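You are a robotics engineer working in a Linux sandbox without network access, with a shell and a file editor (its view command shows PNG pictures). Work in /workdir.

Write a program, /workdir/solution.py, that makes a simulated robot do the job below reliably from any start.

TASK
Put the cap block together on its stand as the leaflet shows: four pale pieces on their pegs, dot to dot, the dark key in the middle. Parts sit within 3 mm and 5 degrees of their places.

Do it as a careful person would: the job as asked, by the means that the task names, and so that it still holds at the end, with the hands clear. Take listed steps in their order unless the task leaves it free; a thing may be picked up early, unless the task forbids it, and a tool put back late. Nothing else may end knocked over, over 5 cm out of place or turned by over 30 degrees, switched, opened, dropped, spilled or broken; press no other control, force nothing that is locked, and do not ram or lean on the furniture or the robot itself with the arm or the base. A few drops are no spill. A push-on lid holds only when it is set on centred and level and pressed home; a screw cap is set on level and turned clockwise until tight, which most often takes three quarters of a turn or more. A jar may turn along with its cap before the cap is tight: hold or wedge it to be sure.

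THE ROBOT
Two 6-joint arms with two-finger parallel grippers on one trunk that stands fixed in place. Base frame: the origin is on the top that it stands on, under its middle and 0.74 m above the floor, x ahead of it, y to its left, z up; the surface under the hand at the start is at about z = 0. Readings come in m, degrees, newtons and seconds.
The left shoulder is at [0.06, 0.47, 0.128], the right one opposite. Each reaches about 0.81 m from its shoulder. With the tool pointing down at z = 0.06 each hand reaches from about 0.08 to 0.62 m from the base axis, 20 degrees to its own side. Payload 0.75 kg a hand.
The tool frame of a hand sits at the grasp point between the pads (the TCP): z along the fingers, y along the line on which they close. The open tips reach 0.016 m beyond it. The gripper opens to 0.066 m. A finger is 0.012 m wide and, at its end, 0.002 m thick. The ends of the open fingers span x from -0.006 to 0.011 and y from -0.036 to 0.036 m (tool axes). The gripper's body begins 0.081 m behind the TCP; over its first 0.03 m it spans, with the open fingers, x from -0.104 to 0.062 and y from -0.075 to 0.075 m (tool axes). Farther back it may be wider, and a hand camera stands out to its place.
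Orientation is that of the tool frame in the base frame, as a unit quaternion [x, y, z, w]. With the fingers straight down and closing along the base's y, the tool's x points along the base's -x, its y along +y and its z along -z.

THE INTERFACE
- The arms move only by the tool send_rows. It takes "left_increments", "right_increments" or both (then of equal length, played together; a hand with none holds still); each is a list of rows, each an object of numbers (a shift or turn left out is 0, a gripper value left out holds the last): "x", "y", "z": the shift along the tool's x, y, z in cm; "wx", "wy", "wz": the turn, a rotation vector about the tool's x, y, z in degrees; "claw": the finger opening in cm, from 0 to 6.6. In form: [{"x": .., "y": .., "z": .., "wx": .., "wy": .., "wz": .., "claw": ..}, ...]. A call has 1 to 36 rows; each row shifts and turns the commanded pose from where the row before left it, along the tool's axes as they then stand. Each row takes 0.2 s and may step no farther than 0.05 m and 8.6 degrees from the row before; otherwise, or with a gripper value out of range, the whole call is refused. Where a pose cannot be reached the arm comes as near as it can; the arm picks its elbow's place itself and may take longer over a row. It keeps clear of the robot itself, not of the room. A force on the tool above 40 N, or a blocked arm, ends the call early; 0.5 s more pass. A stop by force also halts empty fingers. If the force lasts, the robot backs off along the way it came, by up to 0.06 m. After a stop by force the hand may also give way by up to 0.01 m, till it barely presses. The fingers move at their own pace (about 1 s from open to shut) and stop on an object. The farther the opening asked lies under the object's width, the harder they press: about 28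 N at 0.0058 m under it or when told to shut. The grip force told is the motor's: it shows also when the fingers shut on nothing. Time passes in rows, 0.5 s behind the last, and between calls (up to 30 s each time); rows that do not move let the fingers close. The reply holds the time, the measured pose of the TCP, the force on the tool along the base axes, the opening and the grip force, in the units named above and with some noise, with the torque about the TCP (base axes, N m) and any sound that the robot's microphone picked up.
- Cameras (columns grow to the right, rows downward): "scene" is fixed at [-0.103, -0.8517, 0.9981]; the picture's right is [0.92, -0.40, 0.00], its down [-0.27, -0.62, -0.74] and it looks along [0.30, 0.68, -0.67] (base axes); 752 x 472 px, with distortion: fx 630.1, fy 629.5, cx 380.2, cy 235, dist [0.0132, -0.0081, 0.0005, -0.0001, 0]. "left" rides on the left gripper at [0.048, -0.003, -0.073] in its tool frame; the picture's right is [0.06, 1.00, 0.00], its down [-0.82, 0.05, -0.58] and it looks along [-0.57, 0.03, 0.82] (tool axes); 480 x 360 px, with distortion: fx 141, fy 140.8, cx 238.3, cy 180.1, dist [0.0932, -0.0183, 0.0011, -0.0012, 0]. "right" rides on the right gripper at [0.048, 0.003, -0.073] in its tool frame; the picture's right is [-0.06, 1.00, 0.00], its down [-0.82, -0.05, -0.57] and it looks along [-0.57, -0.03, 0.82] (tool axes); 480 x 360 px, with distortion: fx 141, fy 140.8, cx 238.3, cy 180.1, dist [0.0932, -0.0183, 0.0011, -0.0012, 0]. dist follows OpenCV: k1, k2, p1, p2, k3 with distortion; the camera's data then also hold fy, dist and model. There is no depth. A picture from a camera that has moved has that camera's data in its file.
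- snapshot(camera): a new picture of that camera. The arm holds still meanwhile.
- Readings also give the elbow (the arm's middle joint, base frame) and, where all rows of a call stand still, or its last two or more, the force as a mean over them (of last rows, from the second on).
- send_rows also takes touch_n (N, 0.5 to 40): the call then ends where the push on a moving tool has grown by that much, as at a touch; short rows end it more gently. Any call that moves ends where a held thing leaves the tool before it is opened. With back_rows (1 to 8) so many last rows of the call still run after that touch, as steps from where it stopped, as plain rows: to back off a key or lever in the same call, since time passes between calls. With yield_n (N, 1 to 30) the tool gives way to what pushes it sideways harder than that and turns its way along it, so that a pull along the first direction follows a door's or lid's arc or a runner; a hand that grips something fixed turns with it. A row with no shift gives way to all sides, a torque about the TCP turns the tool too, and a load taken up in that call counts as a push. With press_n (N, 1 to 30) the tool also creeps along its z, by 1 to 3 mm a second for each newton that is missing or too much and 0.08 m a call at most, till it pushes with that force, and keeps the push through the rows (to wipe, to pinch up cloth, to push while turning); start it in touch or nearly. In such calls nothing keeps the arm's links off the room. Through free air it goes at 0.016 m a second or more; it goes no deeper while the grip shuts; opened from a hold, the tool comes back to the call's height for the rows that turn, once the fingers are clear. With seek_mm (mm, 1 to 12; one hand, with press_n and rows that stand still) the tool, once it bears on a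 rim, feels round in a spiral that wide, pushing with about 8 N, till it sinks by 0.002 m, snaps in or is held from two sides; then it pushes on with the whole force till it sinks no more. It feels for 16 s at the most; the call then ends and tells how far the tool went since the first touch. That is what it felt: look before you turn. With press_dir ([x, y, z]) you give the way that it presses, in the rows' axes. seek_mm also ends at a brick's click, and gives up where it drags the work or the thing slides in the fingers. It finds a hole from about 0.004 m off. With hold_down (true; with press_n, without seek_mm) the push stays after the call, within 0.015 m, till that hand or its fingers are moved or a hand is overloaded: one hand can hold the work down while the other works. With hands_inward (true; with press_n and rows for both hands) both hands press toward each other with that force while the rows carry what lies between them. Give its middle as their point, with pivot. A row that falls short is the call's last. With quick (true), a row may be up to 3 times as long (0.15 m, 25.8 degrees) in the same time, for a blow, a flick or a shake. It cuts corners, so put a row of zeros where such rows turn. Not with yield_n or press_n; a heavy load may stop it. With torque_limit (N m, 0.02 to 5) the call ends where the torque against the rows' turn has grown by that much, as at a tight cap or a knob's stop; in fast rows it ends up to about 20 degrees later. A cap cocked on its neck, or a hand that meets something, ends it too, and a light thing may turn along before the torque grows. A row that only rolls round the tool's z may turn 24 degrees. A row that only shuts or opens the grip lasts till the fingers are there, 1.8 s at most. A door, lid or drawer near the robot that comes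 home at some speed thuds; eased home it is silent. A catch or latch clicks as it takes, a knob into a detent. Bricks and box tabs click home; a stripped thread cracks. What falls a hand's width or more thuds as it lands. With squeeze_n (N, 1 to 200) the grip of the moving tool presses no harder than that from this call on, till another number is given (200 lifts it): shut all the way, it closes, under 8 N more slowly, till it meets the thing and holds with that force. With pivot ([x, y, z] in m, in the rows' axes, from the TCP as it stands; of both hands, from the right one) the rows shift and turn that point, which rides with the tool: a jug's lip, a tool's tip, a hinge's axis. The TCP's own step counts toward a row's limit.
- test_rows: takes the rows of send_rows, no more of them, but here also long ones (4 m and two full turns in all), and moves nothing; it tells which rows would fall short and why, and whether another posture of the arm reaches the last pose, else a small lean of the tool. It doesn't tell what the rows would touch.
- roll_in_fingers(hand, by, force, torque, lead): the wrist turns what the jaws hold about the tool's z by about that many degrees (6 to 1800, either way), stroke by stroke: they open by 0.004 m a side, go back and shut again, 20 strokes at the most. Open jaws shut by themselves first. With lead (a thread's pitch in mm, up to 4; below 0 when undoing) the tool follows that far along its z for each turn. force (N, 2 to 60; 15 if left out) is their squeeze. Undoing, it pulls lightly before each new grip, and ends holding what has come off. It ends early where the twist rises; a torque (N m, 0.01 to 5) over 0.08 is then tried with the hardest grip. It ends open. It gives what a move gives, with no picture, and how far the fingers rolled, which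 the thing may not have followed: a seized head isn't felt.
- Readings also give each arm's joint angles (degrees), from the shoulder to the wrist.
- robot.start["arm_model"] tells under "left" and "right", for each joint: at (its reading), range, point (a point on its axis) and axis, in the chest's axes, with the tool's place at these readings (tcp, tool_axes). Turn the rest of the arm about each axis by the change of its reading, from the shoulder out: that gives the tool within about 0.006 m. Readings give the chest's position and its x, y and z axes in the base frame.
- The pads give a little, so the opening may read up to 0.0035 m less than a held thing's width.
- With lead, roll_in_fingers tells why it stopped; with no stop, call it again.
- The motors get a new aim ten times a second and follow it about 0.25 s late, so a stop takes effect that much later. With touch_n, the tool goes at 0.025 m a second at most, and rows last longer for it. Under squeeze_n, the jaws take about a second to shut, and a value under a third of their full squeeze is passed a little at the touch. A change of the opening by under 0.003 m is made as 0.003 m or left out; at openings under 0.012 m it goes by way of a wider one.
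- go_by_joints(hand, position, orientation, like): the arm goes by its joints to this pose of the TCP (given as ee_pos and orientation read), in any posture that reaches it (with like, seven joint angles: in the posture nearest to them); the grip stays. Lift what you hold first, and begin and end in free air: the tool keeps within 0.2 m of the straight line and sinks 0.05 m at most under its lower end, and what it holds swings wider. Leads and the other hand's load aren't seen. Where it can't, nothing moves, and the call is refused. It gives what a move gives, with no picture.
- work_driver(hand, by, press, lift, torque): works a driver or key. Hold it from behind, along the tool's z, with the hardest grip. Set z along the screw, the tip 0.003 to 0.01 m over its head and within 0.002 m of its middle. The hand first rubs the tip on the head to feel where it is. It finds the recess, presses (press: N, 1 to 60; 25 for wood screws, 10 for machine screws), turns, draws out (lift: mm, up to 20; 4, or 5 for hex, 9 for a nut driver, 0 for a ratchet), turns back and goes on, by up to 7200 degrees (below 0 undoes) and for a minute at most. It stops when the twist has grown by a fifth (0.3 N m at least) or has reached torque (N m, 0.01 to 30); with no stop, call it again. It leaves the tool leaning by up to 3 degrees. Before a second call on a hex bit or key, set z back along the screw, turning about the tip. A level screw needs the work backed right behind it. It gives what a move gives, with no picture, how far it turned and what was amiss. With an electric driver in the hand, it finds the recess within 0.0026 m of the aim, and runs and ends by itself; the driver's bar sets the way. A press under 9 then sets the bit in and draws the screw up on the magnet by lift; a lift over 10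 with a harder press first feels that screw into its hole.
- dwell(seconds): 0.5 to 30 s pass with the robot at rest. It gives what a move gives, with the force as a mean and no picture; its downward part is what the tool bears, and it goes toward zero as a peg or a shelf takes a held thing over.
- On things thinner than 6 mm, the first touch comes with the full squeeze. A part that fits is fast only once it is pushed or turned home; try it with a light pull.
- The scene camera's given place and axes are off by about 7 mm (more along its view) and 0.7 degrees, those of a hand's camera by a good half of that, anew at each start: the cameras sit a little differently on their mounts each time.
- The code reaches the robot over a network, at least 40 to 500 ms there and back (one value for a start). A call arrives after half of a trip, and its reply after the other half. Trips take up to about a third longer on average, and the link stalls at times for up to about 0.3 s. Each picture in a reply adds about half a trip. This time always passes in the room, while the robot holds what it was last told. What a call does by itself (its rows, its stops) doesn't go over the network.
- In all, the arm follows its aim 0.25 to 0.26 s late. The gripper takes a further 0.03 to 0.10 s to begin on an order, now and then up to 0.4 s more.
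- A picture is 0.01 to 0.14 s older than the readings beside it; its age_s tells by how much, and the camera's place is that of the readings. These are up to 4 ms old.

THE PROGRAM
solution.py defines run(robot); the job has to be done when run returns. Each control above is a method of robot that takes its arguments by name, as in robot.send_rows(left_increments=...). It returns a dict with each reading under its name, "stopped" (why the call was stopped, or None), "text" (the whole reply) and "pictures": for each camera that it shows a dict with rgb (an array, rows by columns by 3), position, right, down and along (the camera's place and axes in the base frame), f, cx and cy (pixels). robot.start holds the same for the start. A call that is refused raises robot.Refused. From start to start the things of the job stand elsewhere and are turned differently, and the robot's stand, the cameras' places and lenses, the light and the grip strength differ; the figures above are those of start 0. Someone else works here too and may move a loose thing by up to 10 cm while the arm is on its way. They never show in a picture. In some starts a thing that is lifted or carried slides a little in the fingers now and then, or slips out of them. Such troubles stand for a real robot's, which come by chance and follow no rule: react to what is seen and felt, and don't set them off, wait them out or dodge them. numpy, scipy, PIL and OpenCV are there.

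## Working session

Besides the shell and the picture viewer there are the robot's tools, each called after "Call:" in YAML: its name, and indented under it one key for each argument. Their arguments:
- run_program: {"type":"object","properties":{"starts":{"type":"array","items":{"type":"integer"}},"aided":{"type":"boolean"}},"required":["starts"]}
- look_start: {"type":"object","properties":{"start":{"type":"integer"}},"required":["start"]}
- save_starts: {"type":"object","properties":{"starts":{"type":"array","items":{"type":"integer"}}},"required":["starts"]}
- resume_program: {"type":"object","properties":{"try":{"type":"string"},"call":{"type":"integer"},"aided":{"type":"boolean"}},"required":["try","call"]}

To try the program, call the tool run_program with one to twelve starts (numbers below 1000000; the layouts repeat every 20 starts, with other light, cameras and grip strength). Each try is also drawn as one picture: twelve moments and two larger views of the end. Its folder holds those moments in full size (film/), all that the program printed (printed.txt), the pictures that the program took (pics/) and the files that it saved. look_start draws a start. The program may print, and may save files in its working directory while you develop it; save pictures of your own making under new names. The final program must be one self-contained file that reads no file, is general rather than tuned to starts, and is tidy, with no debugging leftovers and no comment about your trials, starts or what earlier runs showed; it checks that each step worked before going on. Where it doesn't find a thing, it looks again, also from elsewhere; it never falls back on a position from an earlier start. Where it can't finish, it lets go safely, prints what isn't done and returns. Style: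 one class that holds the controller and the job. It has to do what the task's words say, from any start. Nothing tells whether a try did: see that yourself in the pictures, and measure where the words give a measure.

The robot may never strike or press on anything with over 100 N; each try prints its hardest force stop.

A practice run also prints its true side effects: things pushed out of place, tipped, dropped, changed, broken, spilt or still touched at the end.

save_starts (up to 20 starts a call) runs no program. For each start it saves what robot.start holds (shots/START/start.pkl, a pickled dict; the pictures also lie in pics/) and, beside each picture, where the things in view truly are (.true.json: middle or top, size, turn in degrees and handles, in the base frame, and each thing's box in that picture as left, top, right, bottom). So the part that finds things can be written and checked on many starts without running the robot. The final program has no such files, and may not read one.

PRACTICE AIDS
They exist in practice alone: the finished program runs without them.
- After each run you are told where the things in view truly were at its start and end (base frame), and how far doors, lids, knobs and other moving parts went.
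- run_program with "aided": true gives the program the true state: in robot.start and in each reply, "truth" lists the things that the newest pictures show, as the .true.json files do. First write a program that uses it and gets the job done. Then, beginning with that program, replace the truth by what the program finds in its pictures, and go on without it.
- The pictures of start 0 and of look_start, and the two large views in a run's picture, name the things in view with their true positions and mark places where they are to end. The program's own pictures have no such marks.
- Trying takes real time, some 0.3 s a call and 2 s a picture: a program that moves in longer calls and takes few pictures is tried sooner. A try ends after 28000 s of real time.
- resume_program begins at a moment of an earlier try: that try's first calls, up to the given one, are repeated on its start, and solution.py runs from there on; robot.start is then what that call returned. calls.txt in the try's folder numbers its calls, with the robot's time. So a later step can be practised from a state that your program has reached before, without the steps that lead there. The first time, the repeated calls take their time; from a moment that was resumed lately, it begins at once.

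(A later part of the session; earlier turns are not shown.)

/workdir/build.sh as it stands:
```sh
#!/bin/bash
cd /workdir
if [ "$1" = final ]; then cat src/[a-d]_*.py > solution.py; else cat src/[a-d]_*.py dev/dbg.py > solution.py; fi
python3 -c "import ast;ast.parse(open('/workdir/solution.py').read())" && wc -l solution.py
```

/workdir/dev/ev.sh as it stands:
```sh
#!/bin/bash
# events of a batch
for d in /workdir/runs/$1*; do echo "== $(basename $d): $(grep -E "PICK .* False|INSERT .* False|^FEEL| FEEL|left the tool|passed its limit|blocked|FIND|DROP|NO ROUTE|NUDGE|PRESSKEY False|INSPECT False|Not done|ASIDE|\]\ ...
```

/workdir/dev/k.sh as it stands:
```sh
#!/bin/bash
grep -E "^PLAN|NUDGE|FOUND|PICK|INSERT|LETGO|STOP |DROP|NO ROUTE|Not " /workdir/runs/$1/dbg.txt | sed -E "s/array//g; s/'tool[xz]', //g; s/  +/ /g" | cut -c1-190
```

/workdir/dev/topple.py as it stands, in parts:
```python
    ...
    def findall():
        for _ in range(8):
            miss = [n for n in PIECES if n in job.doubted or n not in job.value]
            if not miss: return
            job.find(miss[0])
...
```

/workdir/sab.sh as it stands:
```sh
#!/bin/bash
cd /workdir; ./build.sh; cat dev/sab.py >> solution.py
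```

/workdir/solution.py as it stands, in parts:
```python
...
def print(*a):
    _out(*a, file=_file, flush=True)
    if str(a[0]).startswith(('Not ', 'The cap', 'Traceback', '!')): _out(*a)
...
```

Call:
run_program:
  starts: [200,201,202,203,204,205,206,207,208,209]

```text
start 200: the program ran to its end; ended at 650 s after 254 calls; force stops 0; side effects: none; picture: runs/027_start200/film.png
truly, at the start (base frame, m): brow piece middle [0.185, 0.204, 0.044], turned -63.0 degrees; nape piece middle [0.223, -0.235, 0.043], turned -3.0 degrees; side piece middle [0.442, 0.098, 0.043], turned 10.0 degrees; side piece middle [0.379, 0.379, 0.043], turned -37.0 degrees; block key middle [0.496, 0.238, 0.044], turned 10.0 degrees; cap block leaflet middle [0.65, -0.102, 0.133], turned -90.0 degrees
truly, at the end (base frame, m): brow piece middle [0.277, 0.02, 0.094], turned -90.0 degrees; nape piece middle [0.393, 0.02, 0.093], turned -90.0 degrees; side piece middle [0.335, 0.072, 0.093], turned -90.0 degrees; side piece middle [0.335, -0.032, 0.093], turned -90.0 degrees; block key middle [0.334, 0.02, 0.094], turned -90.0 degrees
The cap block is together.
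cpu 129

start 201: the program ran to its end; ended at 765 s after 380 calls; force stops 0; side effects: none; picture: runs/027_start201/film.png
truly, at the start (base frame, m): brow piece middle [0.398, 0.182, 0.044], turned -51.0 degrees; nape piece middle [0.293, -0.318, 0.043], turned -18.0 degrees; side piece middle [0.426, -0.201, 0.043], turned 163.0 degrees; side piece middle [0.286, 0.403, 0.043], turned -150.0 degrees; block key middle [0.539, -0.002, 0.044], turned 10.0 degrees; cap block leaflet middle [0.692, 0.081, 0.133], turned -91.0 degrees
truly, at the end (base frame, m): brow piece middle [0.277, 0.02, 0.094], turned -90.0 degrees; nape piece middle [0.392, 0.02, 0.093], turned -90.0 degrees; side piece middle [0.335, 0.073, 0.093], turned -90.0 degrees; side piece middle [0.334, -0.033, 0.093], turned -90.0 degrees; block key middle [0.334, 0.021, 0.094], turned -90.0 degrees
The cap block is together.
cpu 140

start 202: the program ran to its end; ended at 856 s after 352 calls; force stops 0; side effects: none; picture: runs/027_start202/film.png
truly, at the start (base frame, m): brow piece middle [0.065, 0.263, 0.044], turned -44.0 degrees; nape piece middle [0.032, -0.245, 0.043], turned -40.0 degrees; side piece middle [0.337, -0.229, 0.043], turned -129.0 degrees; side piece middle [0.249, 0.357, 0.043], turned 84.0 degrees; block key middle [0.253, 0.256, 0.044], turned 32.0 degrees; cap block leaflet middle [0.524, 0.09, 0.133], turned -94.0 degrees
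truly, at the end (base frame, m): brow piece middle [0.127, 0.07, 0.094], turned -90.0 degrees; nape piece middle [0.242, 0.07, 0.093], turned -90.0 degrees; side piece middle [0.185, 0.123, 0.093], turned -90.0 degrees; side piece middle [0.184, 0.018, 0.093], turned -90.0 degrees; block key middle [0.185, 0.071, 0.094], turned -90.0 degrees
The cap block is together.
cpu 196

start 203: the program ran to its end; ended at 552 s after 256 calls; force stops 0; side effects: none; picture: runs/027_start203/film.png
truly, at the start (base frame, m): brow piece middle [0.275, 0.205, 0.044], turned -105.0 degrees; nape piece middle [0.319, -0.18, 0.043], turned -20.0 degrees; side piece middle [0.458, -0.086, 0.043], turned -7.0 degrees; side piece middle [0.414, 0.277, 0.043], turned 176.0 degrees; block key middle [0.426, 0.114, 0.044], turned -99.0 degrees; cap block leaflet middle [0.672, 0.122, 0.133], turned -93.0 degrees
truly, at the end (base frame, m): brow piece middle [0.278, 0.019, 0.094], turned -90.0 degrees; nape piece middle [0.392, 0.02, 0.093], turned -90.0 degrees; side piece middle [0.334, 0.073, 0.093], turned -90.0 degrees; side piece middle [0.334, -0.033, 0.093], turned -90.0 degrees; block key middle [0.336, 0.021, 0.094], turned -90.0 degrees
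The cap block is together.
cpu 90

start 204: the program ran to its end; ended at 709 s after 296 calls; force stops 0; side effects: none; picture: runs/027_start204/film.png
truly, at the start (base frame, m): brow piece middle [0.297, 0.176, 0.044], turned -94.0 degrees; nape piece middle [0.314, -0.259, 0.043], turned -25.0 degrees; side piece middle [0.202, -0.12, 0.043], turned 69.0 degrees; side piece middle [0.393, 0.345, 0.043], turned 56.0 degrees; block key middle [0.453, 0.228, 0.044], turned -88.0 degrees; cap block leaflet middle [0.515, -0.077, 0.133], turned -94.0 degrees
truly, at the end (base frame, m): brow piece middle [0.227, 0.02, 0.094], turned -90.0 degrees; nape piece middle [0.343, 0.02, 0.093], turned -90.0 degrees; side piece middle [0.284, 0.073, 0.093], turned -90.0 degrees; side piece middle [0.285, -0.032, 0.093], turned -90.0 degrees; block key middle [0.285, 0.019, 0.094], turned -90.0 degrees
The cap block is together.
cpu 99

start 205: the program ran to its end; ended at 451 s after 224 calls; force stops 0; side effects: none; picture: runs/027_start205/film.png
truly, at the start (base frame, m): brow piece middle [0.228, 0.098, 0.044], turned -102.0 degrees; nape piece middle [0.29, -0.284, 0.043], turned -14.0 degrees; side piece middle [0.128, -0.163, 0.043], turned -130.0 degrees; side piece middle [0.431, -0.013, 0.043], turned -154.0 degrees; block key middle [0.367, 0.176, 0.044], turned 16.0 degrees; cap block leaflet middle [0.626, -0.205, 0.133], turned -90.0 degrees
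truly, at the end (base frame, m): brow piece middle [0.227, -0.08, 0.094], turned -90.0 degrees; nape piece middle [0.342, -0.08, 0.093], turned -90.0 degrees; side piece middle [0.285, -0.028, 0.093], turned -90.0 degrees; side piece middle [0.284, -0.133, 0.093], turned -90.0 degrees; block key middle [0.284, -0.081, 0.094], turned -90.0 degrees
The cap block is together.
cpu 67

start 206: the program ran to its end; ended at 505 s after 202 calls; force stops 0; side effects: none; picture: runs/027_start206/film.png
truly, at the start (base frame, m): brow piece middle [0.132, 0.116, 0.044], turned -76.0 degrees; nape piece middle [0.14, -0.192, 0.043], turned -40.0 degrees; side piece middle [0.313, -0.252, 0.043], turned 32.0 degrees; side piece middle [0.31, 0.003, 0.043], turned -174.0 degrees; block key middle [0.285, 0.168, 0.044], turned -144.0 degrees; cap block leaflet middle [0.522, 0.058, 0.133], turned -96.0 degrees
truly, at the end (base frame, m): brow piece middle [0.127, -0.03, 0.094], turned -90.0 degrees; nape piece middle [0.242, -0.03, 0.093], turned -90.0 degrees; side piece middle [0.185, 0.022, 0.093], turned -90.0 degrees; side piece middle [0.185, -0.083, 0.093], turned -90.0 degrees; block key middle [0.184, -0.03, 0.094], turned -90.0 degrees
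The cap block is together.
cpu 70

start 207: the program ran to its end; ended at 564 s after 257 calls; force stops 0; side effects: none; picture: runs/027_start207/film.png
truly, at the start (base frame, m): brow piece middle [0.207, 0.168, 0.044], turned -51.0 degrees; nape piece middle [0.264, -0.293, 0.043], turned -21.0 degrees; side piece middle [0.298, -0.095, 0.043], turned -59.0 degrees; side piece middle [0.313, 0.333, 0.043], turned -7.0 degrees; block key middle [0.421, 0.175, 0.044], turned 129.0 degrees; cap block leaflet middle [0.579, -0.008, 0.133], turned -88.0 degrees
truly, at the end (base frame, m): brow piece middle [0.177, 0.02, 0.094], turned -90.0 degrees; nape piece middle [0.293, 0.02, 0.093], turned -90.0 degrees; side piece middle [0.234, 0.072, 0.093], turned -90.0 degrees; side piece middle [0.234, -0.033, 0.093], turned -90.0 degrees; block key middle [0.236, 0.019, 0.094], turned -90.0 degrees
The cap block is together.
cpu 116

start 208: the program ran to its end; ended at 533 s after 226 calls; force stops 0; side effects: none; picture: runs/027_start208/film.png
truly, at the start (base frame, m): brow piece middle [0.319, 0.146, 0.044], turned -34.0 degrees; nape piece middle [0.376, -0.356, 0.043], turned -49.0 degrees; side piece middle [0.272, -0.235, 0.043], turned 99.0 degrees; side piece middle [0.271, 0.282, 0.043], turned 120.0 degrees; block key middle [0.4, 0.038, 0.044], turned 164.0 degrees; cap block leaflet middle [0.633, -0.068, 0.133], turned -94.0 degrees
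truly, at the end (base frame, m): brow piece middle [0.227, -0.08, 0.094], turned -90.0 degrees; nape piece middle [0.342, -0.08, 0.093], turned -90.0 degrees; side piece middle [0.284, -0.027, 0.093], turned -90.0 degrees; side piece middle [0.285, -0.132, 0.093], turned -90.0 degrees; block key middle [0.285, -0.079, 0.094], turned -90.0 degrees
The cap block is together.
cpu 91

start 209: the program ran to its end; ended at 469 s after 221 calls; force stops 0; side effects: none; picture: runs/027_start209/film.png
truly, at the start (base frame, m): brow piece middle [0.187, 0.07, 0.044], turned -102.0 degrees; nape piece middle [0.4, -0.366, 0.043], turned 5.0 degrees; side piece middle [0.326, -0.157, 0.043], turned -104.0 degrees; side piece middle [0.443, 0.29, 0.043], turned -162.0 degrees; block key middle [0.342, 0.107, 0.044], turned -128.0 degrees; cap block leaflet middle [0.685, 0.011, 0.133], turned -93.0 degrees
truly, at the end (base frame, m): brow piece middle [0.277, -0.03, 0.094], turned -90.0 degrees; nape piece middle [0.392, -0.03, 0.093], turned -90.0 degrees; side piece middle [0.335, 0.022, 0.093], turned -90.0 degrees; side piece middle [0.335, -0.082, 0.093], turned -90.0 degrees; block key middle [0.335, -0.029, 0.094], turned -90.0 degrees
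The cap block is together.
cpu 80
```

```bash
cd /workdir; dev/ev.sh 027; cmp <(cat src/[a-d]_*.py dev/dbg.py) solution.py && echo same
```

```text
== 027_start200:  FIND stand; PICK nape False; FIND nape; via-green; via-black; NO ROUTE; via-black; NUDGE key;
== 027_start201:  FIND green; feel-brow; LEFT THE TOOL; FIND nape; via-green; via-black; LEFT THE TOOL; FIND black; via-black; PICK black False; via-black; LEFT THE TOOL; PICK black False; via-black; INSERT black False*2; via-key;
== 027_start202:  FIND brow; via-green; PICK green False; LEFT THE TOOL; FIND green; FIND black; NUDGE green; FIND green; NUDGE green; FIND green; LEFT THE TOOL; FIND black;
== 027_start203:  FIND stand; via-green; via-black; via-key;
== 027_start204:  FIND stand; FIND black; via-green; LEFT THE TOOL; PICK green False; via-green; INSERT black False;
== 027_start205:  FIND stand; feel-nape; via-black; via-key;
== 027_start206:  FIND stand; aside-black; NUDGE black; FIND black; feel-nape;
== 027_start207:  LEFT THE TOOL; FIND brow; LEFT THE TOOL; FIND brow; via-green; PICK green False; via-green; feel-black;
== 027_start208:  FIND black; PICK brow False; feel-green; via-black;
== 027_start209:  FIND stand; via-green; via-black;
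same
```

Call:
run_program:
  starts: [210,211,212,213,214,215,216,217,218,219]

```text
start 210: the program ran to its end; ended at 948 s after 368 calls; force stops 0; side effects: none; picture: runs/028_start210/film.png
truly, at the start (base frame, m): brow piece middle [0.294, 0.256, 0.044], turned -85.0 degrees; nape piece middle [0.23, -0.296, 0.043], turned 8.0 degrees; side piece middle [0.238, -0.101, 0.043], turned 89.0 degrees; side piece middle [0.452, 0.313, 0.043], turned -112.0 degrees; block key middle [0.411, 0.082, 0.044], turned 83.0 degrees; cap block leaflet middle [0.627, -0.035, 0.133], turned -88.0 degrees
truly, at the end (base frame, m): brow piece middle [0.228, 0.02, 0.094], turned -90.0 degrees; nape piece middle [0.343, 0.02, 0.093], turned -90.0 degrees; side piece middle [0.284, 0.072, 0.093], turned -90.0 degrees; side piece middle [0.285, -0.032, 0.093], turned -90.0 degrees; block key middle [0.286, 0.02, 0.094], turned -90.0 degrees
The cap block is together.
cpu 184

start 211: the program ran to its end; ended at 690 s after 317 calls; force stops 0; side effects: none; picture: runs/028_start211/film.png
truly, at the start (base frame, m): brow piece middle [0.197, 0.163, 0.044], turned -33.0 degrees; nape piece middle [0.198, -0.328, 0.043], turned 5.0 degrees; side piece middle [0.463, -0.006, 0.043], turned -175.0 degrees; side piece middle [0.418, 0.289, 0.043], turned 173.0 degrees; block key middle [0.144, -0.037, 0.044], turned 135.0 degrees; cap block leaflet middle [0.627, 0.071, 0.133], turned -89.0 degrees
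truly, at the end (base frame, m): brow piece middle [0.227, -0.03, 0.094], turned -90.0 degrees; nape piece middle [0.343, -0.03, 0.093], turned -90.0 degrees; side piece middle [0.285, 0.023, 0.093], turned -90.0 degrees; side piece middle [0.285, -0.082, 0.093], turned -90.0 degrees; block key middle [0.286, -0.031, 0.094], turned -90.0 degrees
The cap block is together.
cpu 149

start 212: the program ran to its end; ended at 493 s after 212 calls; force stops 0; side effects: none; picture: runs/028_start212/film.png
truly, at the start (base frame, m): brow piece middle [0.229, 0.214, 0.044], turned -43.0 degrees; nape piece middle [0.328, -0.289, 0.043], turned -54.0 degrees; side piece middle [0.274, -0.17, 0.043], turned -82.0 degrees; side piece middle [0.372, 0.13, 0.043], turned 151.0 degrees; block key middle [0.367, -0.074, 0.044], turned -22.0 degrees; cap block leaflet middle [0.559, -0.111, 0.133], turned -88.0 degrees
truly, at the end (base frame, m): brow piece middle [0.177, 0.02, 0.094], turned -90.0 degrees; nape piece middle [0.292, 0.02, 0.093], turned -90.0 degrees; side piece middle [0.234, 0.072, 0.093], turned -90.0 degrees; side piece middle [0.235, -0.032, 0.093], turned -89.0 degrees; block key middle [0.235, 0.02, 0.094], turned -91.0 degrees
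The cap block is together.
cpu 94

start 213: the program ran to its end; ended at 664 s after 323 calls; force stops 0; side effects: none; picture: runs/028_start213/film.png
truly, at the start (base frame, m): brow piece middle [0.244, 0.213, 0.044], turned -109.0 degrees; nape piece middle [0.307, -0.224, 0.043], turned -38.0 degrees; side piece middle [0.294, -0.053, 0.043], turned -74.0 degrees; side piece middle [0.485, 0.33, 0.043], turned 105.0 degrees; block key middle [0.385, 0.219, 0.044], turned 7.0 degrees; cap block leaflet middle [0.63, -0.014, 0.133], turned -100.0 degrees
truly, at the end (base frame, m): brow piece middle [0.277, 0.07, 0.094], turned -90.0 degrees; nape piece middle [0.392, 0.07, 0.093], turned -90.0 degrees; side piece middle [0.335, 0.122, 0.093], turned -90.0 degrees; side piece middle [0.335, 0.017, 0.093], turned -90.0 degrees; block key middle [0.334, 0.07, 0.094], turned -90.0 degrees
The cap block is together.
cpu 120

start 214: the program ran to its end; ended at 485 s after 232 calls; force stops 0; side effects: none; picture: runs/028_start214/film.png
truly, at the start (base frame, m): brow piece middle [0.239, 0.152, 0.044], turned -103.0 degrees; nape piece middle [0.191, -0.172, 0.043], turned -43.0 degrees; side piece middle [0.385, -0.096, 0.043], turned 120.0 degrees; side piece middle [0.34, 0.392, 0.043], turned 171.0 degrees; block key middle [0.415, 0.201, 0.044], turned 104.0 degrees; cap block leaflet middle [0.668, 0.113, 0.133], turned -100.0 degrees
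truly, at the end (base frame, m): brow piece middle [0.278, 0.02, 0.094], turned -90.0 degrees; nape piece middle [0.393, 0.02, 0.093], turned -90.0 degrees; side piece middle [0.335, 0.072, 0.093], turned -90.0 degrees; side piece middle [0.335, -0.032, 0.093], turned -90.0 degrees; block key middle [0.336, 0.02, 0.094], turned -90.0 degrees
The cap block is together.
cpu 74

start 215: the program ran to its end; ended at 496 s after 232 calls; force stops 0; side effects: none; picture: runs/028_start215/film.png
truly, at the start (base frame, m): brow piece middle [0.274, 0.037, 0.044], turned -51.0 degrees; nape piece middle [0.201, -0.363, 0.043], turned -36.0 degrees; side piece middle [0.264, -0.227, 0.043], turned 106.0 degrees; side piece middle [0.503, 0.314, 0.043], turned -119.0 degrees; block key middle [0.45, 0.094, 0.044], turned -25.0 degrees; cap block leaflet middle [0.671, -0.084, 0.133], turned -95.0 degrees
truly, at the end (base frame, m): brow piece middle [0.277, -0.08, 0.094], turned -90.0 degrees; nape piece middle [0.392, -0.08, 0.093], turned -90.0 degrees; side piece middle [0.335, -0.027, 0.093], turned -90.0 degrees; side piece middle [0.335, -0.133, 0.093], turned -90.0 degrees; block key middle [0.335, -0.079, 0.094], turned -90.0 degrees
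The cap block is together.
cpu 75

start 216: the program ran to its end; ended at 655 s after 260 calls; force stops 0; side effects: none; picture: runs/028_start216/film.png
truly, at the start (base frame, m): brow piece middle [0.312, 0.13, 0.044], turned -76.0 degrees; nape piece middle [0.217, -0.328, 0.043], turned -32.0 degrees; side piece middle [0.336, -0.352, 0.043], turned -174.0 degrees; side piece middle [0.169, 0.307, 0.043], turned 49.0 degrees; block key middle [0.408, -0.05, 0.044], turned -144.0 degrees; cap block leaflet middle [0.575, -0.108, 0.133], turned -95.0 degrees
truly, at the end (base frame, m): brow piece middle [0.177, -0.08, 0.094], turned -90.0 degrees; nape piece middle [0.292, -0.08, 0.093], turned -90.0 degrees; side piece middle [0.235, -0.028, 0.093], turned -89.0 degrees; side piece middle [0.234, -0.132, 0.093], turned -90.0 degrees; block key middle [0.235, -0.08, 0.094], turned -90.0 degrees
The cap block is together.
cpu 118

start 217: the program ran to its end; ended at 548 s after 228 calls; force stops 0; side effects: none; picture: runs/028_start217/film.png
truly, at the start (base frame, m): brow piece middle [0.165, 0.036, 0.044], turned -80.0 degrees; nape piece middle [0.186, -0.306, 0.043], turned 22.0 degrees; side piece middle [0.497, -0.313, 0.043], turned 6.0 degrees; side piece middle [0.357, 0.223, 0.043], turned -106.0 degrees; block key middle [0.417, 0.351, 0.044], turned -136.0 degrees; cap block leaflet middle [0.612, 0.025, 0.133], turned -90.0 degrees
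truly, at the end (base frame, m): brow piece middle [0.227, -0.08, 0.094], turned -90.0 degrees; nape piece middle [0.343, -0.08, 0.093], turned -90.0 degrees; side piece middle [0.284, -0.028, 0.093], turned -90.0 degrees; side piece middle [0.284, -0.133, 0.093], turned -90.0 degrees; block key middle [0.284, -0.079, 0.094], turned -90.0 degrees
The cap block is together.
cpu 76

start 218: the program ran to its end; ended at 1223 s after 486 calls; force stops 0; side effects: none; picture: runs/028_start218/film.png
truly, at the start (base frame, m): brow piece middle [0.112, 0.155, 0.044], turned -95.0 degrees; nape piece middle [0.29, -0.322, 0.043], turned -22.0 degrees; side piece middle [0.285, -0.222, 0.043], turned 82.0 degrees; side piece middle [0.337, 0.29, 0.043], turned -79.0 degrees; block key middle [0.402, 0.071, 0.044], turned 39.0 degrees; cap block leaflet middle [0.569, -0.021, 0.133], turned -93.0 degrees
truly, at the end (base frame, m): brow piece middle [0.178, -0.03, 0.094], turned -90.0 degrees; nape piece middle [0.293, -0.03, 0.093], turned -90.0 degrees; side piece middle [0.234, 0.023, 0.093], turned -90.0 degrees; side piece middle [0.235, -0.082, 0.093], turned -90.0 degrees; block key middle [0.236, -0.029, 0.094], turned -90.0 degrees
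The cap block is together.
cpu 290

start 219: the program ran to its end; ended at 426 s after 203 calls; force stops 0; side effects: none; picture: runs/028_start219/film.png
truly, at the start (base frame, m): brow piece middle [0.11, 0.222, 0.044], turned -36.0 degrees; nape piece middle [0.284, -0.29, 0.043], turned -47.0 degrees; side piece middle [0.248, -0.167, 0.043], turned -89.0 degrees; side piece middle [0.348, 0.394, 0.043], turned -171.0 degrees; block key middle [0.336, 0.109, 0.044], turned -176.0 degrees; cap block leaflet middle [0.565, 0.01, 0.133], turned -90.0 degrees
truly, at the end (base frame, m): brow piece middle [0.178, 0.02, 0.094], turned -89.0 degrees; nape piece middle [0.293, 0.02, 0.093], turned -90.0 degrees; side piece middle [0.235, 0.073, 0.093], turned -90.0 degrees; side piece middle [0.235, -0.033, 0.093], turned -90.0 degrees; block key middle [0.236, 0.019, 0.094], turned -90.0 degrees
The cap block is together.
cpu 78
```

```bash
cd /workdir; dev/ev.sh 028; dev/k.sh 028_start218
```

```text
== 028_start210:  FIND stand; FIND brow; FIND key; LEFT THE TOOL; FIND brow; NUDGE brow; FIND brow; via-green; LEFT THE TOOL; FIND green; via-black;
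== 028_start211:  FIND green; FIND black; PICK brow False; via-green; via-black; LEFT THE TOOL; FIND black; via-black;
== 028_start212:  feel-brow; PICK nape False; via-green;
== 028_start213:  FIND black; PICK brow False; LEFT THE TOOL; FIND brow; PICK brow False; FIND brow; via-nape; feel-nape; INSERT green False; feel-black;
== 028_start214:  feel-nape; via-green; PICK green False; FIND green; via-green; via-black;
== 028_start215:  FIND stand; FIND green; PICK brow False; feel-green; via-black; feel-black;
== 028_start216:  FIND green; FIND black; feel-nape; via-black;
== 028_start217:  PICK brow False; FIND brow; via-black; via-key;
== 028_start218:  FIND stand; FIND brow; LEFT THE TOOL; FIND nape; NUDGE nape; FIND nape; NUDGE nape; FIND nape; NUDGE nape; FIND nape; NUDGE nape; FIND nape; NUDGE nape; FIND nape; NUDGE nape; FIND nape; NUDGE nape; FIND nape; NUDGE nape; FIND nape; NUDGE nape; FIND nape; NUDGE nape; FIND nape; NUDGE nape; FIND nape; feel-green; via-black; feel-black; via-key;
== 028_start219:  via-green; feel-green; feel-black;
PLAN brow [119.25 161.5 43.37] ('left', ([ 0., 0., -1.]), ([-1., 0., 0.]), 'at', ([-55., 0., 47.]), False)
PICK brow True
INSERT brow True
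LETGO brow blk [0.09 0.1 0.21] [ 0.03 0.13 -0.04] misfit 0.38
PLAN nape [ 296.47 -315.45 42.84] ('right', ([ 0., 0., -1.]), ([-1., 0., 0.]), 'at', ([53., 0., 47.]), False)
PICK nape True
 STOP stopped in row 14 (right hand): the held thing left the tool; the commanded pose is now the measured one
PLAN nape [ 336.51 -304.76 24.68] None
NUDGE nape [ 336.51 -304.76 24.68] [-0. 1. 0.]
PLANPUSH nape ('right', 0.024, ([-0.09, -0. , -1. ]), ([ 393.9 , -304.76, 25.94]), ([ 353.9 , -304.76, 25.94]))
PLAN nape [ 316.94 -303.34 25.14] None
NUDGE nape [ 316.94 -303.34 25.14] [-0.01 1. 0.02]
PLANPUSH nape ('right', 0.024, ([-0.09, 0. , -1. ]), ([ 374.34, -303.34, 25.94]), ([ 334.34, -303.34, 25.94]))
PLAN nape [ 298.81 -300.51 24.62] None
NUDGE nape [ 298.81 -300.51 24.62] [-0.01 1. -0. ]
PLANPUSH nape ('right', 0.024, ([-0.08, -0.02, -1. ]), ([ 350.38, -286.69, 25.94]), ([ 311.74, -297.04, 25.94]))
PLAN nape [ 275.1 -306.27 24.52] None
NUDGE nape [ 275.1 -306.27 24.52] [-0.01 1. -0. ]
PLANPUSH nape ('right', 0.024, ([-0.08, 0.02, -1. ]), ([ 330.54, -321.12, 25.94]), ([ 291.9 , -310.77, 25.94]))
PLAN nape [ 256.42 -298.74 24.91] None
NUDGE nape [ 256.42 -298.74 24.91] [-0.01 1. 0.02]
PLANPUSH nape ('right', 0.024, ([-0.08, 0.02, -1. ]), ([ 307.99, -312.56, 25.94]), ([ 269.36, -302.21, 25.94]))
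PLAN nape [ 237.1 -290.51 25.09] None
NUDGE nape [ 237.1 -290.51 25.09] [-0.01 1. 0.02]
PLANPUSH nape ('right', 0.024, ([-0.08, 0.02, -1. ]), ([ 288.68, -304.33, 25.94]), ([ 250.04, -293.98, 25.94]))
PLAN nape [ 215.61 -282.54 25.18] None
NUDGE nape [ 215.61 -282.54 25.18] [-0.01 1. 0.02]
PLANPUSH nape ('right', 0.024, ([-0.06, 0.06, -1. ]), ([ 256.2 , -323.12, 25.94]), ([ 227.91, -294.84, 25.94]))
PLAN nape [ 201.77 -267.24 25.2 ] None
NUDGE nape [ 201.77 -267.24 25.2 ] [0. 1. 0.01]
PLANPUSH nape ('right', 0.024, ([-0.08, 0.04, -1. ]), ([ 248.01, -293.94, 25.95]), ([ 213.37, -273.94, 25.95]))
PLAN nape [ 183.56 -253.1 24.62] None
NUDGE nape [ 183.56 -253.1 24.62] [-0. 1. 0.01]
PLANPUSH nape ('right', 0.024, ([-0.06, 0.06, -1. ]), ([ 221.32, -290.85, 25.94]), ([ 193.03, -262.57, 25.94]))
PLAN nape [ 168.96 -234.37 24.78] None
NUDGE nape [ 168.96 -234.37 24.78] [-0. 1. 0.]
PLANPUSH nape ('right', 0, ([-0.08, 0.02, -1. ]), ([ 220.53, -248.19, 25.94]), ([ 181.9 , -237.84, 25.94]))
PLAN nape [ 144.5 -227.9 24.37] None
NUDGE nape [ 144.5 -227.9 24.37] [0.01 1. 0. ]
PLAN nape [ 140.61 -194.69 42.83] ('right', ([ 0., 0., -1.]), ([ 1., -0., 0.]), 'at', ([53., 0., 47.]), False)
PICK nape True
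INSERT nape True
LETGO nape blk [-0.05 0.39 -0.09] [ 0.05 -0.07 0.1 ] misfit 0.47
PLAN green side [ 291.14 -217.06 42.92] ('right', ([ 0., 0., -1.]), ([ 1., -0., 0.]), 'at', ([ 0. , 51.32, 50. ]), False)
PICK green side True
 STOP stopped in row 3 (right hand): it sank and bears again, or is held from two sides; the commanded pose is now t
INSERT green side True
LETGO green side blk [-0.29 0.78 -0.01] [ 0.09 0.05 -0.11] misfit 1.02
PLAN black side [345.49 294.83 42.86] ('left', ([ 0.39, 0. , -0.92]), ([-0.92, 0. , -0.39]), 'at', ([ 0. , -51.32, 50. ]), (([ 0.18, -0.12, 0. ]), ([ 0., 0., -45.])))
PICK black side True
LETGO black side blk [-100.06 -84.33 -49.82] [ -0.01 0.06 -44.1 ] misfit 195.09
PLAN black side [ 141.21 -162.9 42.97] ('right', ([ 0., 0., -1.]), ([ 1., -0., 0.]), 'at', ([ 0. , -51.32, 50. ]), False)
PICK black side True
 STOP stopped in row 3 (right hand): it sank and bears again, or is held from two sides; the commanded pose is now t
INSERT black side True
LETGO black side blk [ 0.16 -0.33 0.02] [-0.07 -0.09 -0.18] misfit 0.67
PLAN key [407.72 74.41 43.49] ('left', ([ 0., 0., -1.]), ([ 1., -0., 0.]), 'at', ([ 0., 0., 80.]), (([0.1 , 0.08, 0. ]), ([ 0., 0., 180.])))
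PICK key True
LETGO key blk [-142.77 105.96 -49.73] [ -0.08 0.02 -179.98] misfit 254.18
PLAN key [99.05 79.21 43.64] ('right', ([ 0., 0., -1.]), ([ 1., -0., 0.]), 'at', ([ 0., 0., 80.]), False)
PICK key True
INSERT key True
LETGO key blk [ 0.36 -0.03 0.26] [-0.01 -0.13 -0.07] misfit 0.5
```

View /workdir/runs/028_start218/film.png

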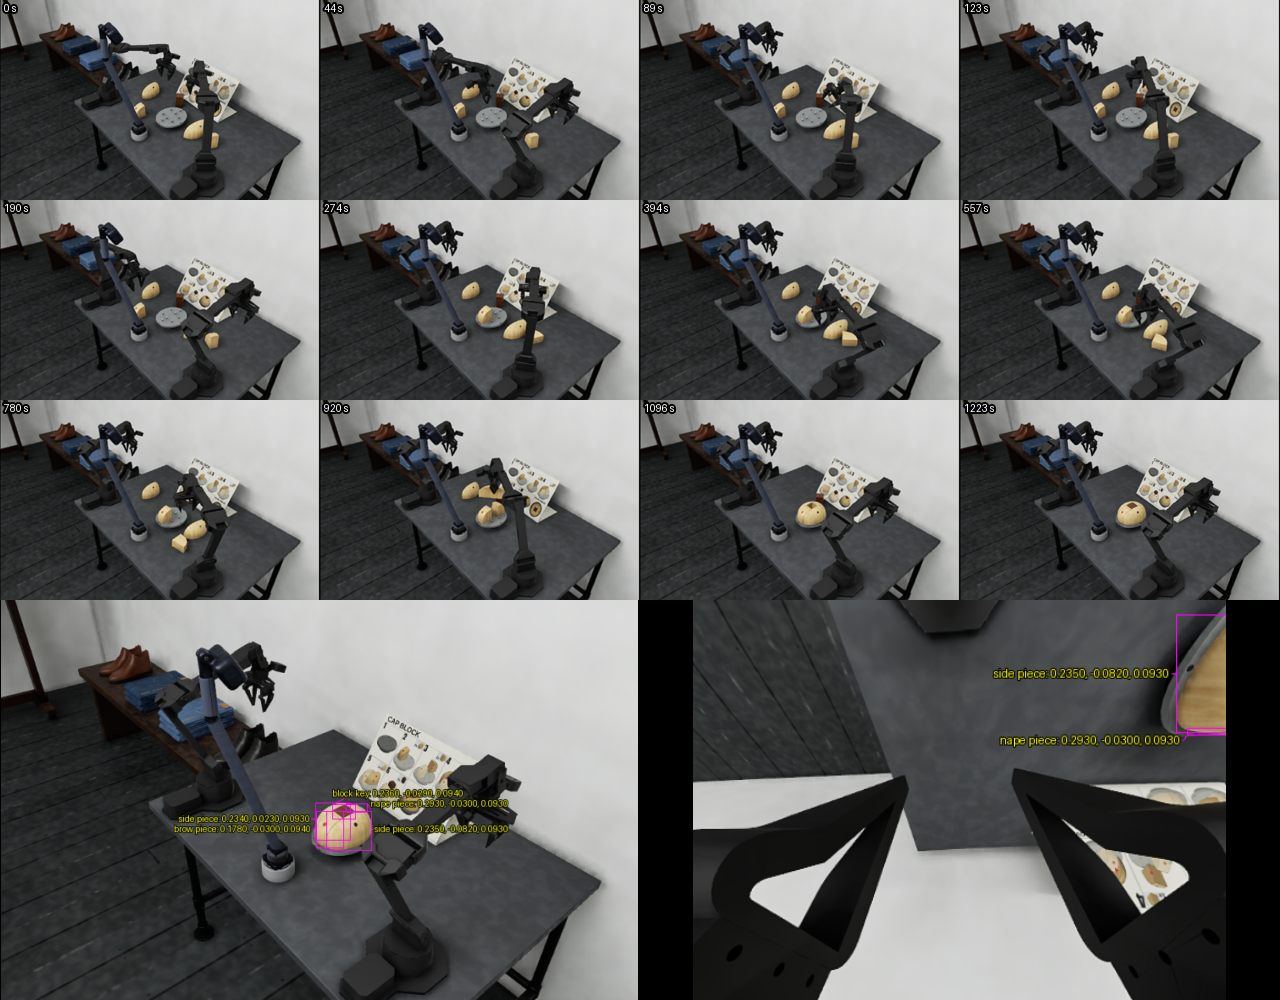

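```bash
cd /workdir; ./sab.sh; tail -3 solution.py
```

```text
1605 solution.py
    print('  FOUND', name, self.middle(name) * 1000, self.where(name)[2, :3], 'TRUTH', [(x['name'][:5], np.array(x['centre']) * 1000) for x in t if name.split()[-1] in x['name']])
_wrap('find', _truth)
MAXDROPS, PDROP, PTIP = 3, {"key": 0.5, "brow": 0.25, "nape": 0.25}, 0.6
```

Call:
run_program:
  starts: [102,110,120,103,107,108]
  aided: true

```text
start 102: the program ran to its end; ended at 1198 s after 517 calls; force stops 0; side effects: none; picture: runs/029_start102/film.png
truly, at the start (base frame, m): brow piece middle [0.065, 0.263, 0.044], turned -44.0 degrees; nape piece middle [0.032, -0.245, 0.043], turned -40.0 degrees; side piece middle [0.337, -0.229, 0.043], turned -129.0 degrees; side piece middle [0.249, 0.357, 0.043], turned 84.0 degrees; block key middle [0.253, 0.256, 0.044], turned 32.0 degrees; cap block leaflet middle [0.524, 0.09, 0.133], turned -94.0 degrees
truly, at the end (base frame, m): brow piece middle [0.127, 0.07, 0.094], turned -90.0 degrees; nape piece middle [0.242, 0.07, 0.093], turned -90.0 degrees; side piece middle [0.184, 0.122, 0.093], turned -90.0 degrees; side piece middle [0.185, 0.018, 0.093], turned -90.0 degrees; block key middle [0.186, 0.07, 0.094], turned -90.0 degrees
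! DROP green side [334.87  -7.77  82.8 ] [-0.5   0.1   0.86]
! DROP green side [131.04 209.97 138.02] [ 0.29 -0.47  0.84]
! DROP key [240.78 201.34 134.33] [ 0.51 -0.18  0.84]
The cap block is together.
cpu 222

start 110: the program ran to its end; ended at 758 s after 356 calls; force stops 0; side effects: none; picture: runs/029_start110/film.png
truly, at the start (base frame, m): brow piece middle [0.294, 0.256, 0.044], turned -85.0 degrees; nape piece middle [0.23, -0.296, 0.043], turned 8.0 degrees; side piece middle [0.238, -0.101, 0.043], turned 89.0 degrees; side piece middle [0.452, 0.313, 0.043], turned -112.0 degrees; block key middle [0.411, 0.082, 0.044], turned 83.0 degrees; cap block leaflet middle [0.627, -0.035, 0.133], turned -88.0 degrees
truly, at the end (base frame, m): brow piece middle [0.227, 0.02, 0.094], turned -90.0 degrees; nape piece middle [0.343, 0.02, 0.093], turned -90.0 degrees; side piece middle [0.285, 0.072, 0.093], turned -90.0 degrees; side piece middle [0.284, -0.032, 0.093], turned -90.0 degrees; block key middle [0.286, 0.019, 0.094], turned -90.0 degrees
! DROP green side [270.67 121.03 155.01] [ 0.54 -0.07  0.84]
! DROP black side [178.33 -95.85 118.21] [-0.48  0.25  0.84]
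! DROP black side [192.34 -97.33 128.62] [ 0.54 -0.08  0.84]
The cap block is together.
cpu 147

start 120: the program ran to its end; ended at 877 s after 356 calls; force stops 0; side effects: none; picture: runs/029_start120/film.png
truly, at the start (base frame, m): brow piece middle [0.185, 0.204, 0.044], turned -63.0 degrees; nape piece middle [0.223, -0.235, 0.043], turned -3.0 degrees; side piece middle [0.442, 0.098, 0.043], turned 10.0 degrees; side piece middle [0.379, 0.379, 0.043], turned -37.0 degrees; block key middle [0.496, 0.238, 0.044], turned 10.0 degrees; cap block leaflet middle [0.65, -0.102, 0.133], turned -90.0 degrees
truly, at the end (base frame, m): brow piece middle [0.277, 0.02, 0.094], turned -90.0 degrees; nape piece middle [0.393, 0.02, 0.093], turned -90.0 degrees; side piece middle [0.335, 0.073, 0.093], turned -90.0 degrees; side piece middle [0.335, -0.033, 0.093], turned -90.0 degrees; block key middle [0.335, 0.02, 0.094], turned -89.0 degrees
! DROP black side [160.13  30.94  89.18] [-0.02 -0.54  0.84]
! DROP key [501.17 229.26  98.7 ] [ 0.19 -0.51  0.84]
! DROP key [343.45  27.3  126.3 ] [-0.   -0.01  1.  ]
The cap block is together.
cpu 112

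start 103: the program ran to its end; ended at 838 s after 400 calls; force stops 0; side effects: none; picture: runs/029_start103/film.png
truly, at the start (base frame, m): brow piece middle [0.275, 0.205, 0.044], turned -105.0 degrees; nape piece middle [0.319, -0.18, 0.043], turned -20.0 degrees; side piece middle [0.458, -0.086, 0.043], turned -7.0 degrees; side piece middle [0.413, 0.277, 0.043], turned 176.0 degrees; block key middle [0.426, 0.114, 0.044], turned -99.0 degrees; cap block leaflet middle [0.672, 0.122, 0.133], turned -93.0 degrees
truly, at the end (base frame, m): brow piece middle [0.277, 0.02, 0.094], turned -90.0 degrees; nape piece middle [0.393, 0.02, 0.093], turned -90.0 degrees; side piece middle [0.335, 0.072, 0.093], turned -90.0 degrees; side piece middle [0.334, -0.033, 0.093], turned -90.0 degrees; block key middle [0.335, 0.021, 0.094], turned -90.0 degrees
! DROP green side [145.85 -67.91  96.21] [-0.51  0.15  0.85]
! DROP key [328.82  18.45 115.64] [-0.  0.  1.]
The cap block is together.
cpu 155

start 107: the program ran to its end; ended at 728 s after 340 calls; force stops 0; side effects: none; picture: runs/029_start107/film.png
truly, at the start (base frame, m): brow piece middle [0.207, 0.168, 0.044], turned -51.0 degrees; nape piece middle [0.264, -0.293, 0.043], turned -21.0 degrees; side piece middle [0.298, -0.095, 0.043], turned -59.0 degrees; side piece middle [0.313, 0.333, 0.043], turned -7.0 degrees; block key middle [0.421, 0.175, 0.044], turned 129.0 degrees; cap block leaflet middle [0.579, -0.008, 0.133], turned -88.0 degrees
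truly, at the end (base frame, m): brow piece middle [0.177, 0.02, 0.094], turned -90.0 degrees; nape piece middle [0.292, 0.02, 0.093], turned -90.0 degrees; side piece middle [0.234, 0.073, 0.093], turned -90.0 degrees; side piece middle [0.234, -0.032, 0.093], turned -90.0 degrees; block key middle [0.235, 0.021, 0.094], turned -91.0 degrees
! DROP brow [198.12 166.69  83.15] [ 0.   -0.01  1.  ]
! DROP green side [314.01 -98.04  71.7 ] [-0.02 -0.03  1.  ]
! DROP key [261.12  26.71 221.64] [ 0.04 -0.05  1.  ]
The cap block is together.
cpu 166

start 108: the program ran to its end; ended at 1034 s after 359 calls; force stops 0; side effects: none; picture: runs/029_start108/film.png
truly, at the start (base frame, m): brow piece middle [0.319, 0.146, 0.044], turned -34.0 degrees; nape piece middle [0.376, -0.356, 0.043], turned -49.0 degrees; side piece middle [0.272, -0.235, 0.043], turned 99.0 degrees; side piece middle [0.271, 0.282, 0.043], turned 120.0 degrees; block key middle [0.4, 0.038, 0.044], turned 164.0 degrees; cap block leaflet middle [0.633, -0.068, 0.133], turned -94.0 degrees
truly, at the end (base frame, m): brow piece middle [0.227, -0.08, 0.094], turned -90.0 degrees; nape piece middle [0.343, -0.08, 0.093], turned -90.0 degrees; side piece middle [0.285, -0.027, 0.093], turned -90.0 degrees; side piece middle [0.284, -0.132, 0.093], turned -90.0 degrees; block key middle [0.286, -0.079, 0.094], turned -90.0 degrees
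! DROP black side [181.61  34.7   97.21] [0.02 0.03 1.  ]
! DROP black side [256.57 -62.28 216.15] [-0.01  0.01  1.  ]
! DROP black side [179.14  39.22  77.83] [-0.    0.01  1.  ]
The cap block is together.
cpu 199
```

```bash
cd /workdir; ./build.sh final; awk 'length>120{print FILENAME": "FNR": "length}' src/*.py; python3 -m pyflakes solution.py 2>&1 | head; python3 - <<'E'
import ast,re
s=open('/workdir/solution.py').read();t=ast.parse(s)
names=[n.name for n in ast.walk(t) if isinstance(n,ast.FunctionDef)]+[x.id for n in t.body if isinstance(n,ast.Assign) for tt in n.targets for x in ast.walk(tt) if isinstance(x,ast.Name)]
for n in names:
    if len(re.findall(r'\b'+n+r'\b',s))<2: print('unused',n)
print('nodoc',[n.name for n in ast.walk(t) if isinstance(n,ast.FunctionDef) and not ast.get_docstring(n) and n.end_lineno-n.lineno>4])
E
grep -h "Not done" runs/*/dbg.txt | sort | uniq -c | cut -c1-200; head -20 runs/028_start218/calls.txt | cut -c1-250; grep -c . runs/028_start218/calls.txt; grep -i "left the tool" runs/028_start218/calls.txt | cut -c1-250; ls v | head -40; df -h /workdir | tail -1
```

```text
1520 solution.py
src/a_head.py: 427: 121
src/a_head.py: 444: 121
src/a_head.py: 445: 122
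src/c_motion.py: 39: 121
src/c_motion.py: 159: 121
src/c_motion.py: 225: 121
src/c_motion.py: 277: 121
src/c_motion.py: 307: 121
src/c_motion.py: 310: 123
python3.13: No module named pyflakes
unused __init__
nodoc ['colour_name', 'score', '__init__', 'take_view', 'build', 'run', 'guess']
      1 Not done: the black side is not to be seen.
      6 Not done: the block doesn't come together.
      2 Not done: there is no way to take hold of the black side.
      1 Not done: there is no way to take hold of the key.
1 1.5 s send_rows
2 3.4 s go_by_joints
3 4.6 s send_rows
4 6.5 s go_by_joints
5 6.6 s snapshot
6 16.7 s send_rows
7 16.8 s snapshot
8 27.2 s send_rows
9 34.2 s send_rows
10 34.3 s snapshot
11 44.3 s send_rows
12 44.5 s snapshot
13 53.4 s send_rows
14 53.5 s snapshot
15 59.6 s send_rows
16 59.8 s snapshot
17 67.3 s send_rows
18 67.5 s snapshot
19 77.2 s send_rows
20 83.8 s send_rows
486
a.png
b.png
sc0.png
sc12.png
sc16.png
sc4.png
sc8.png
/dev/vda        252G  6.2G   76G   8% /
```

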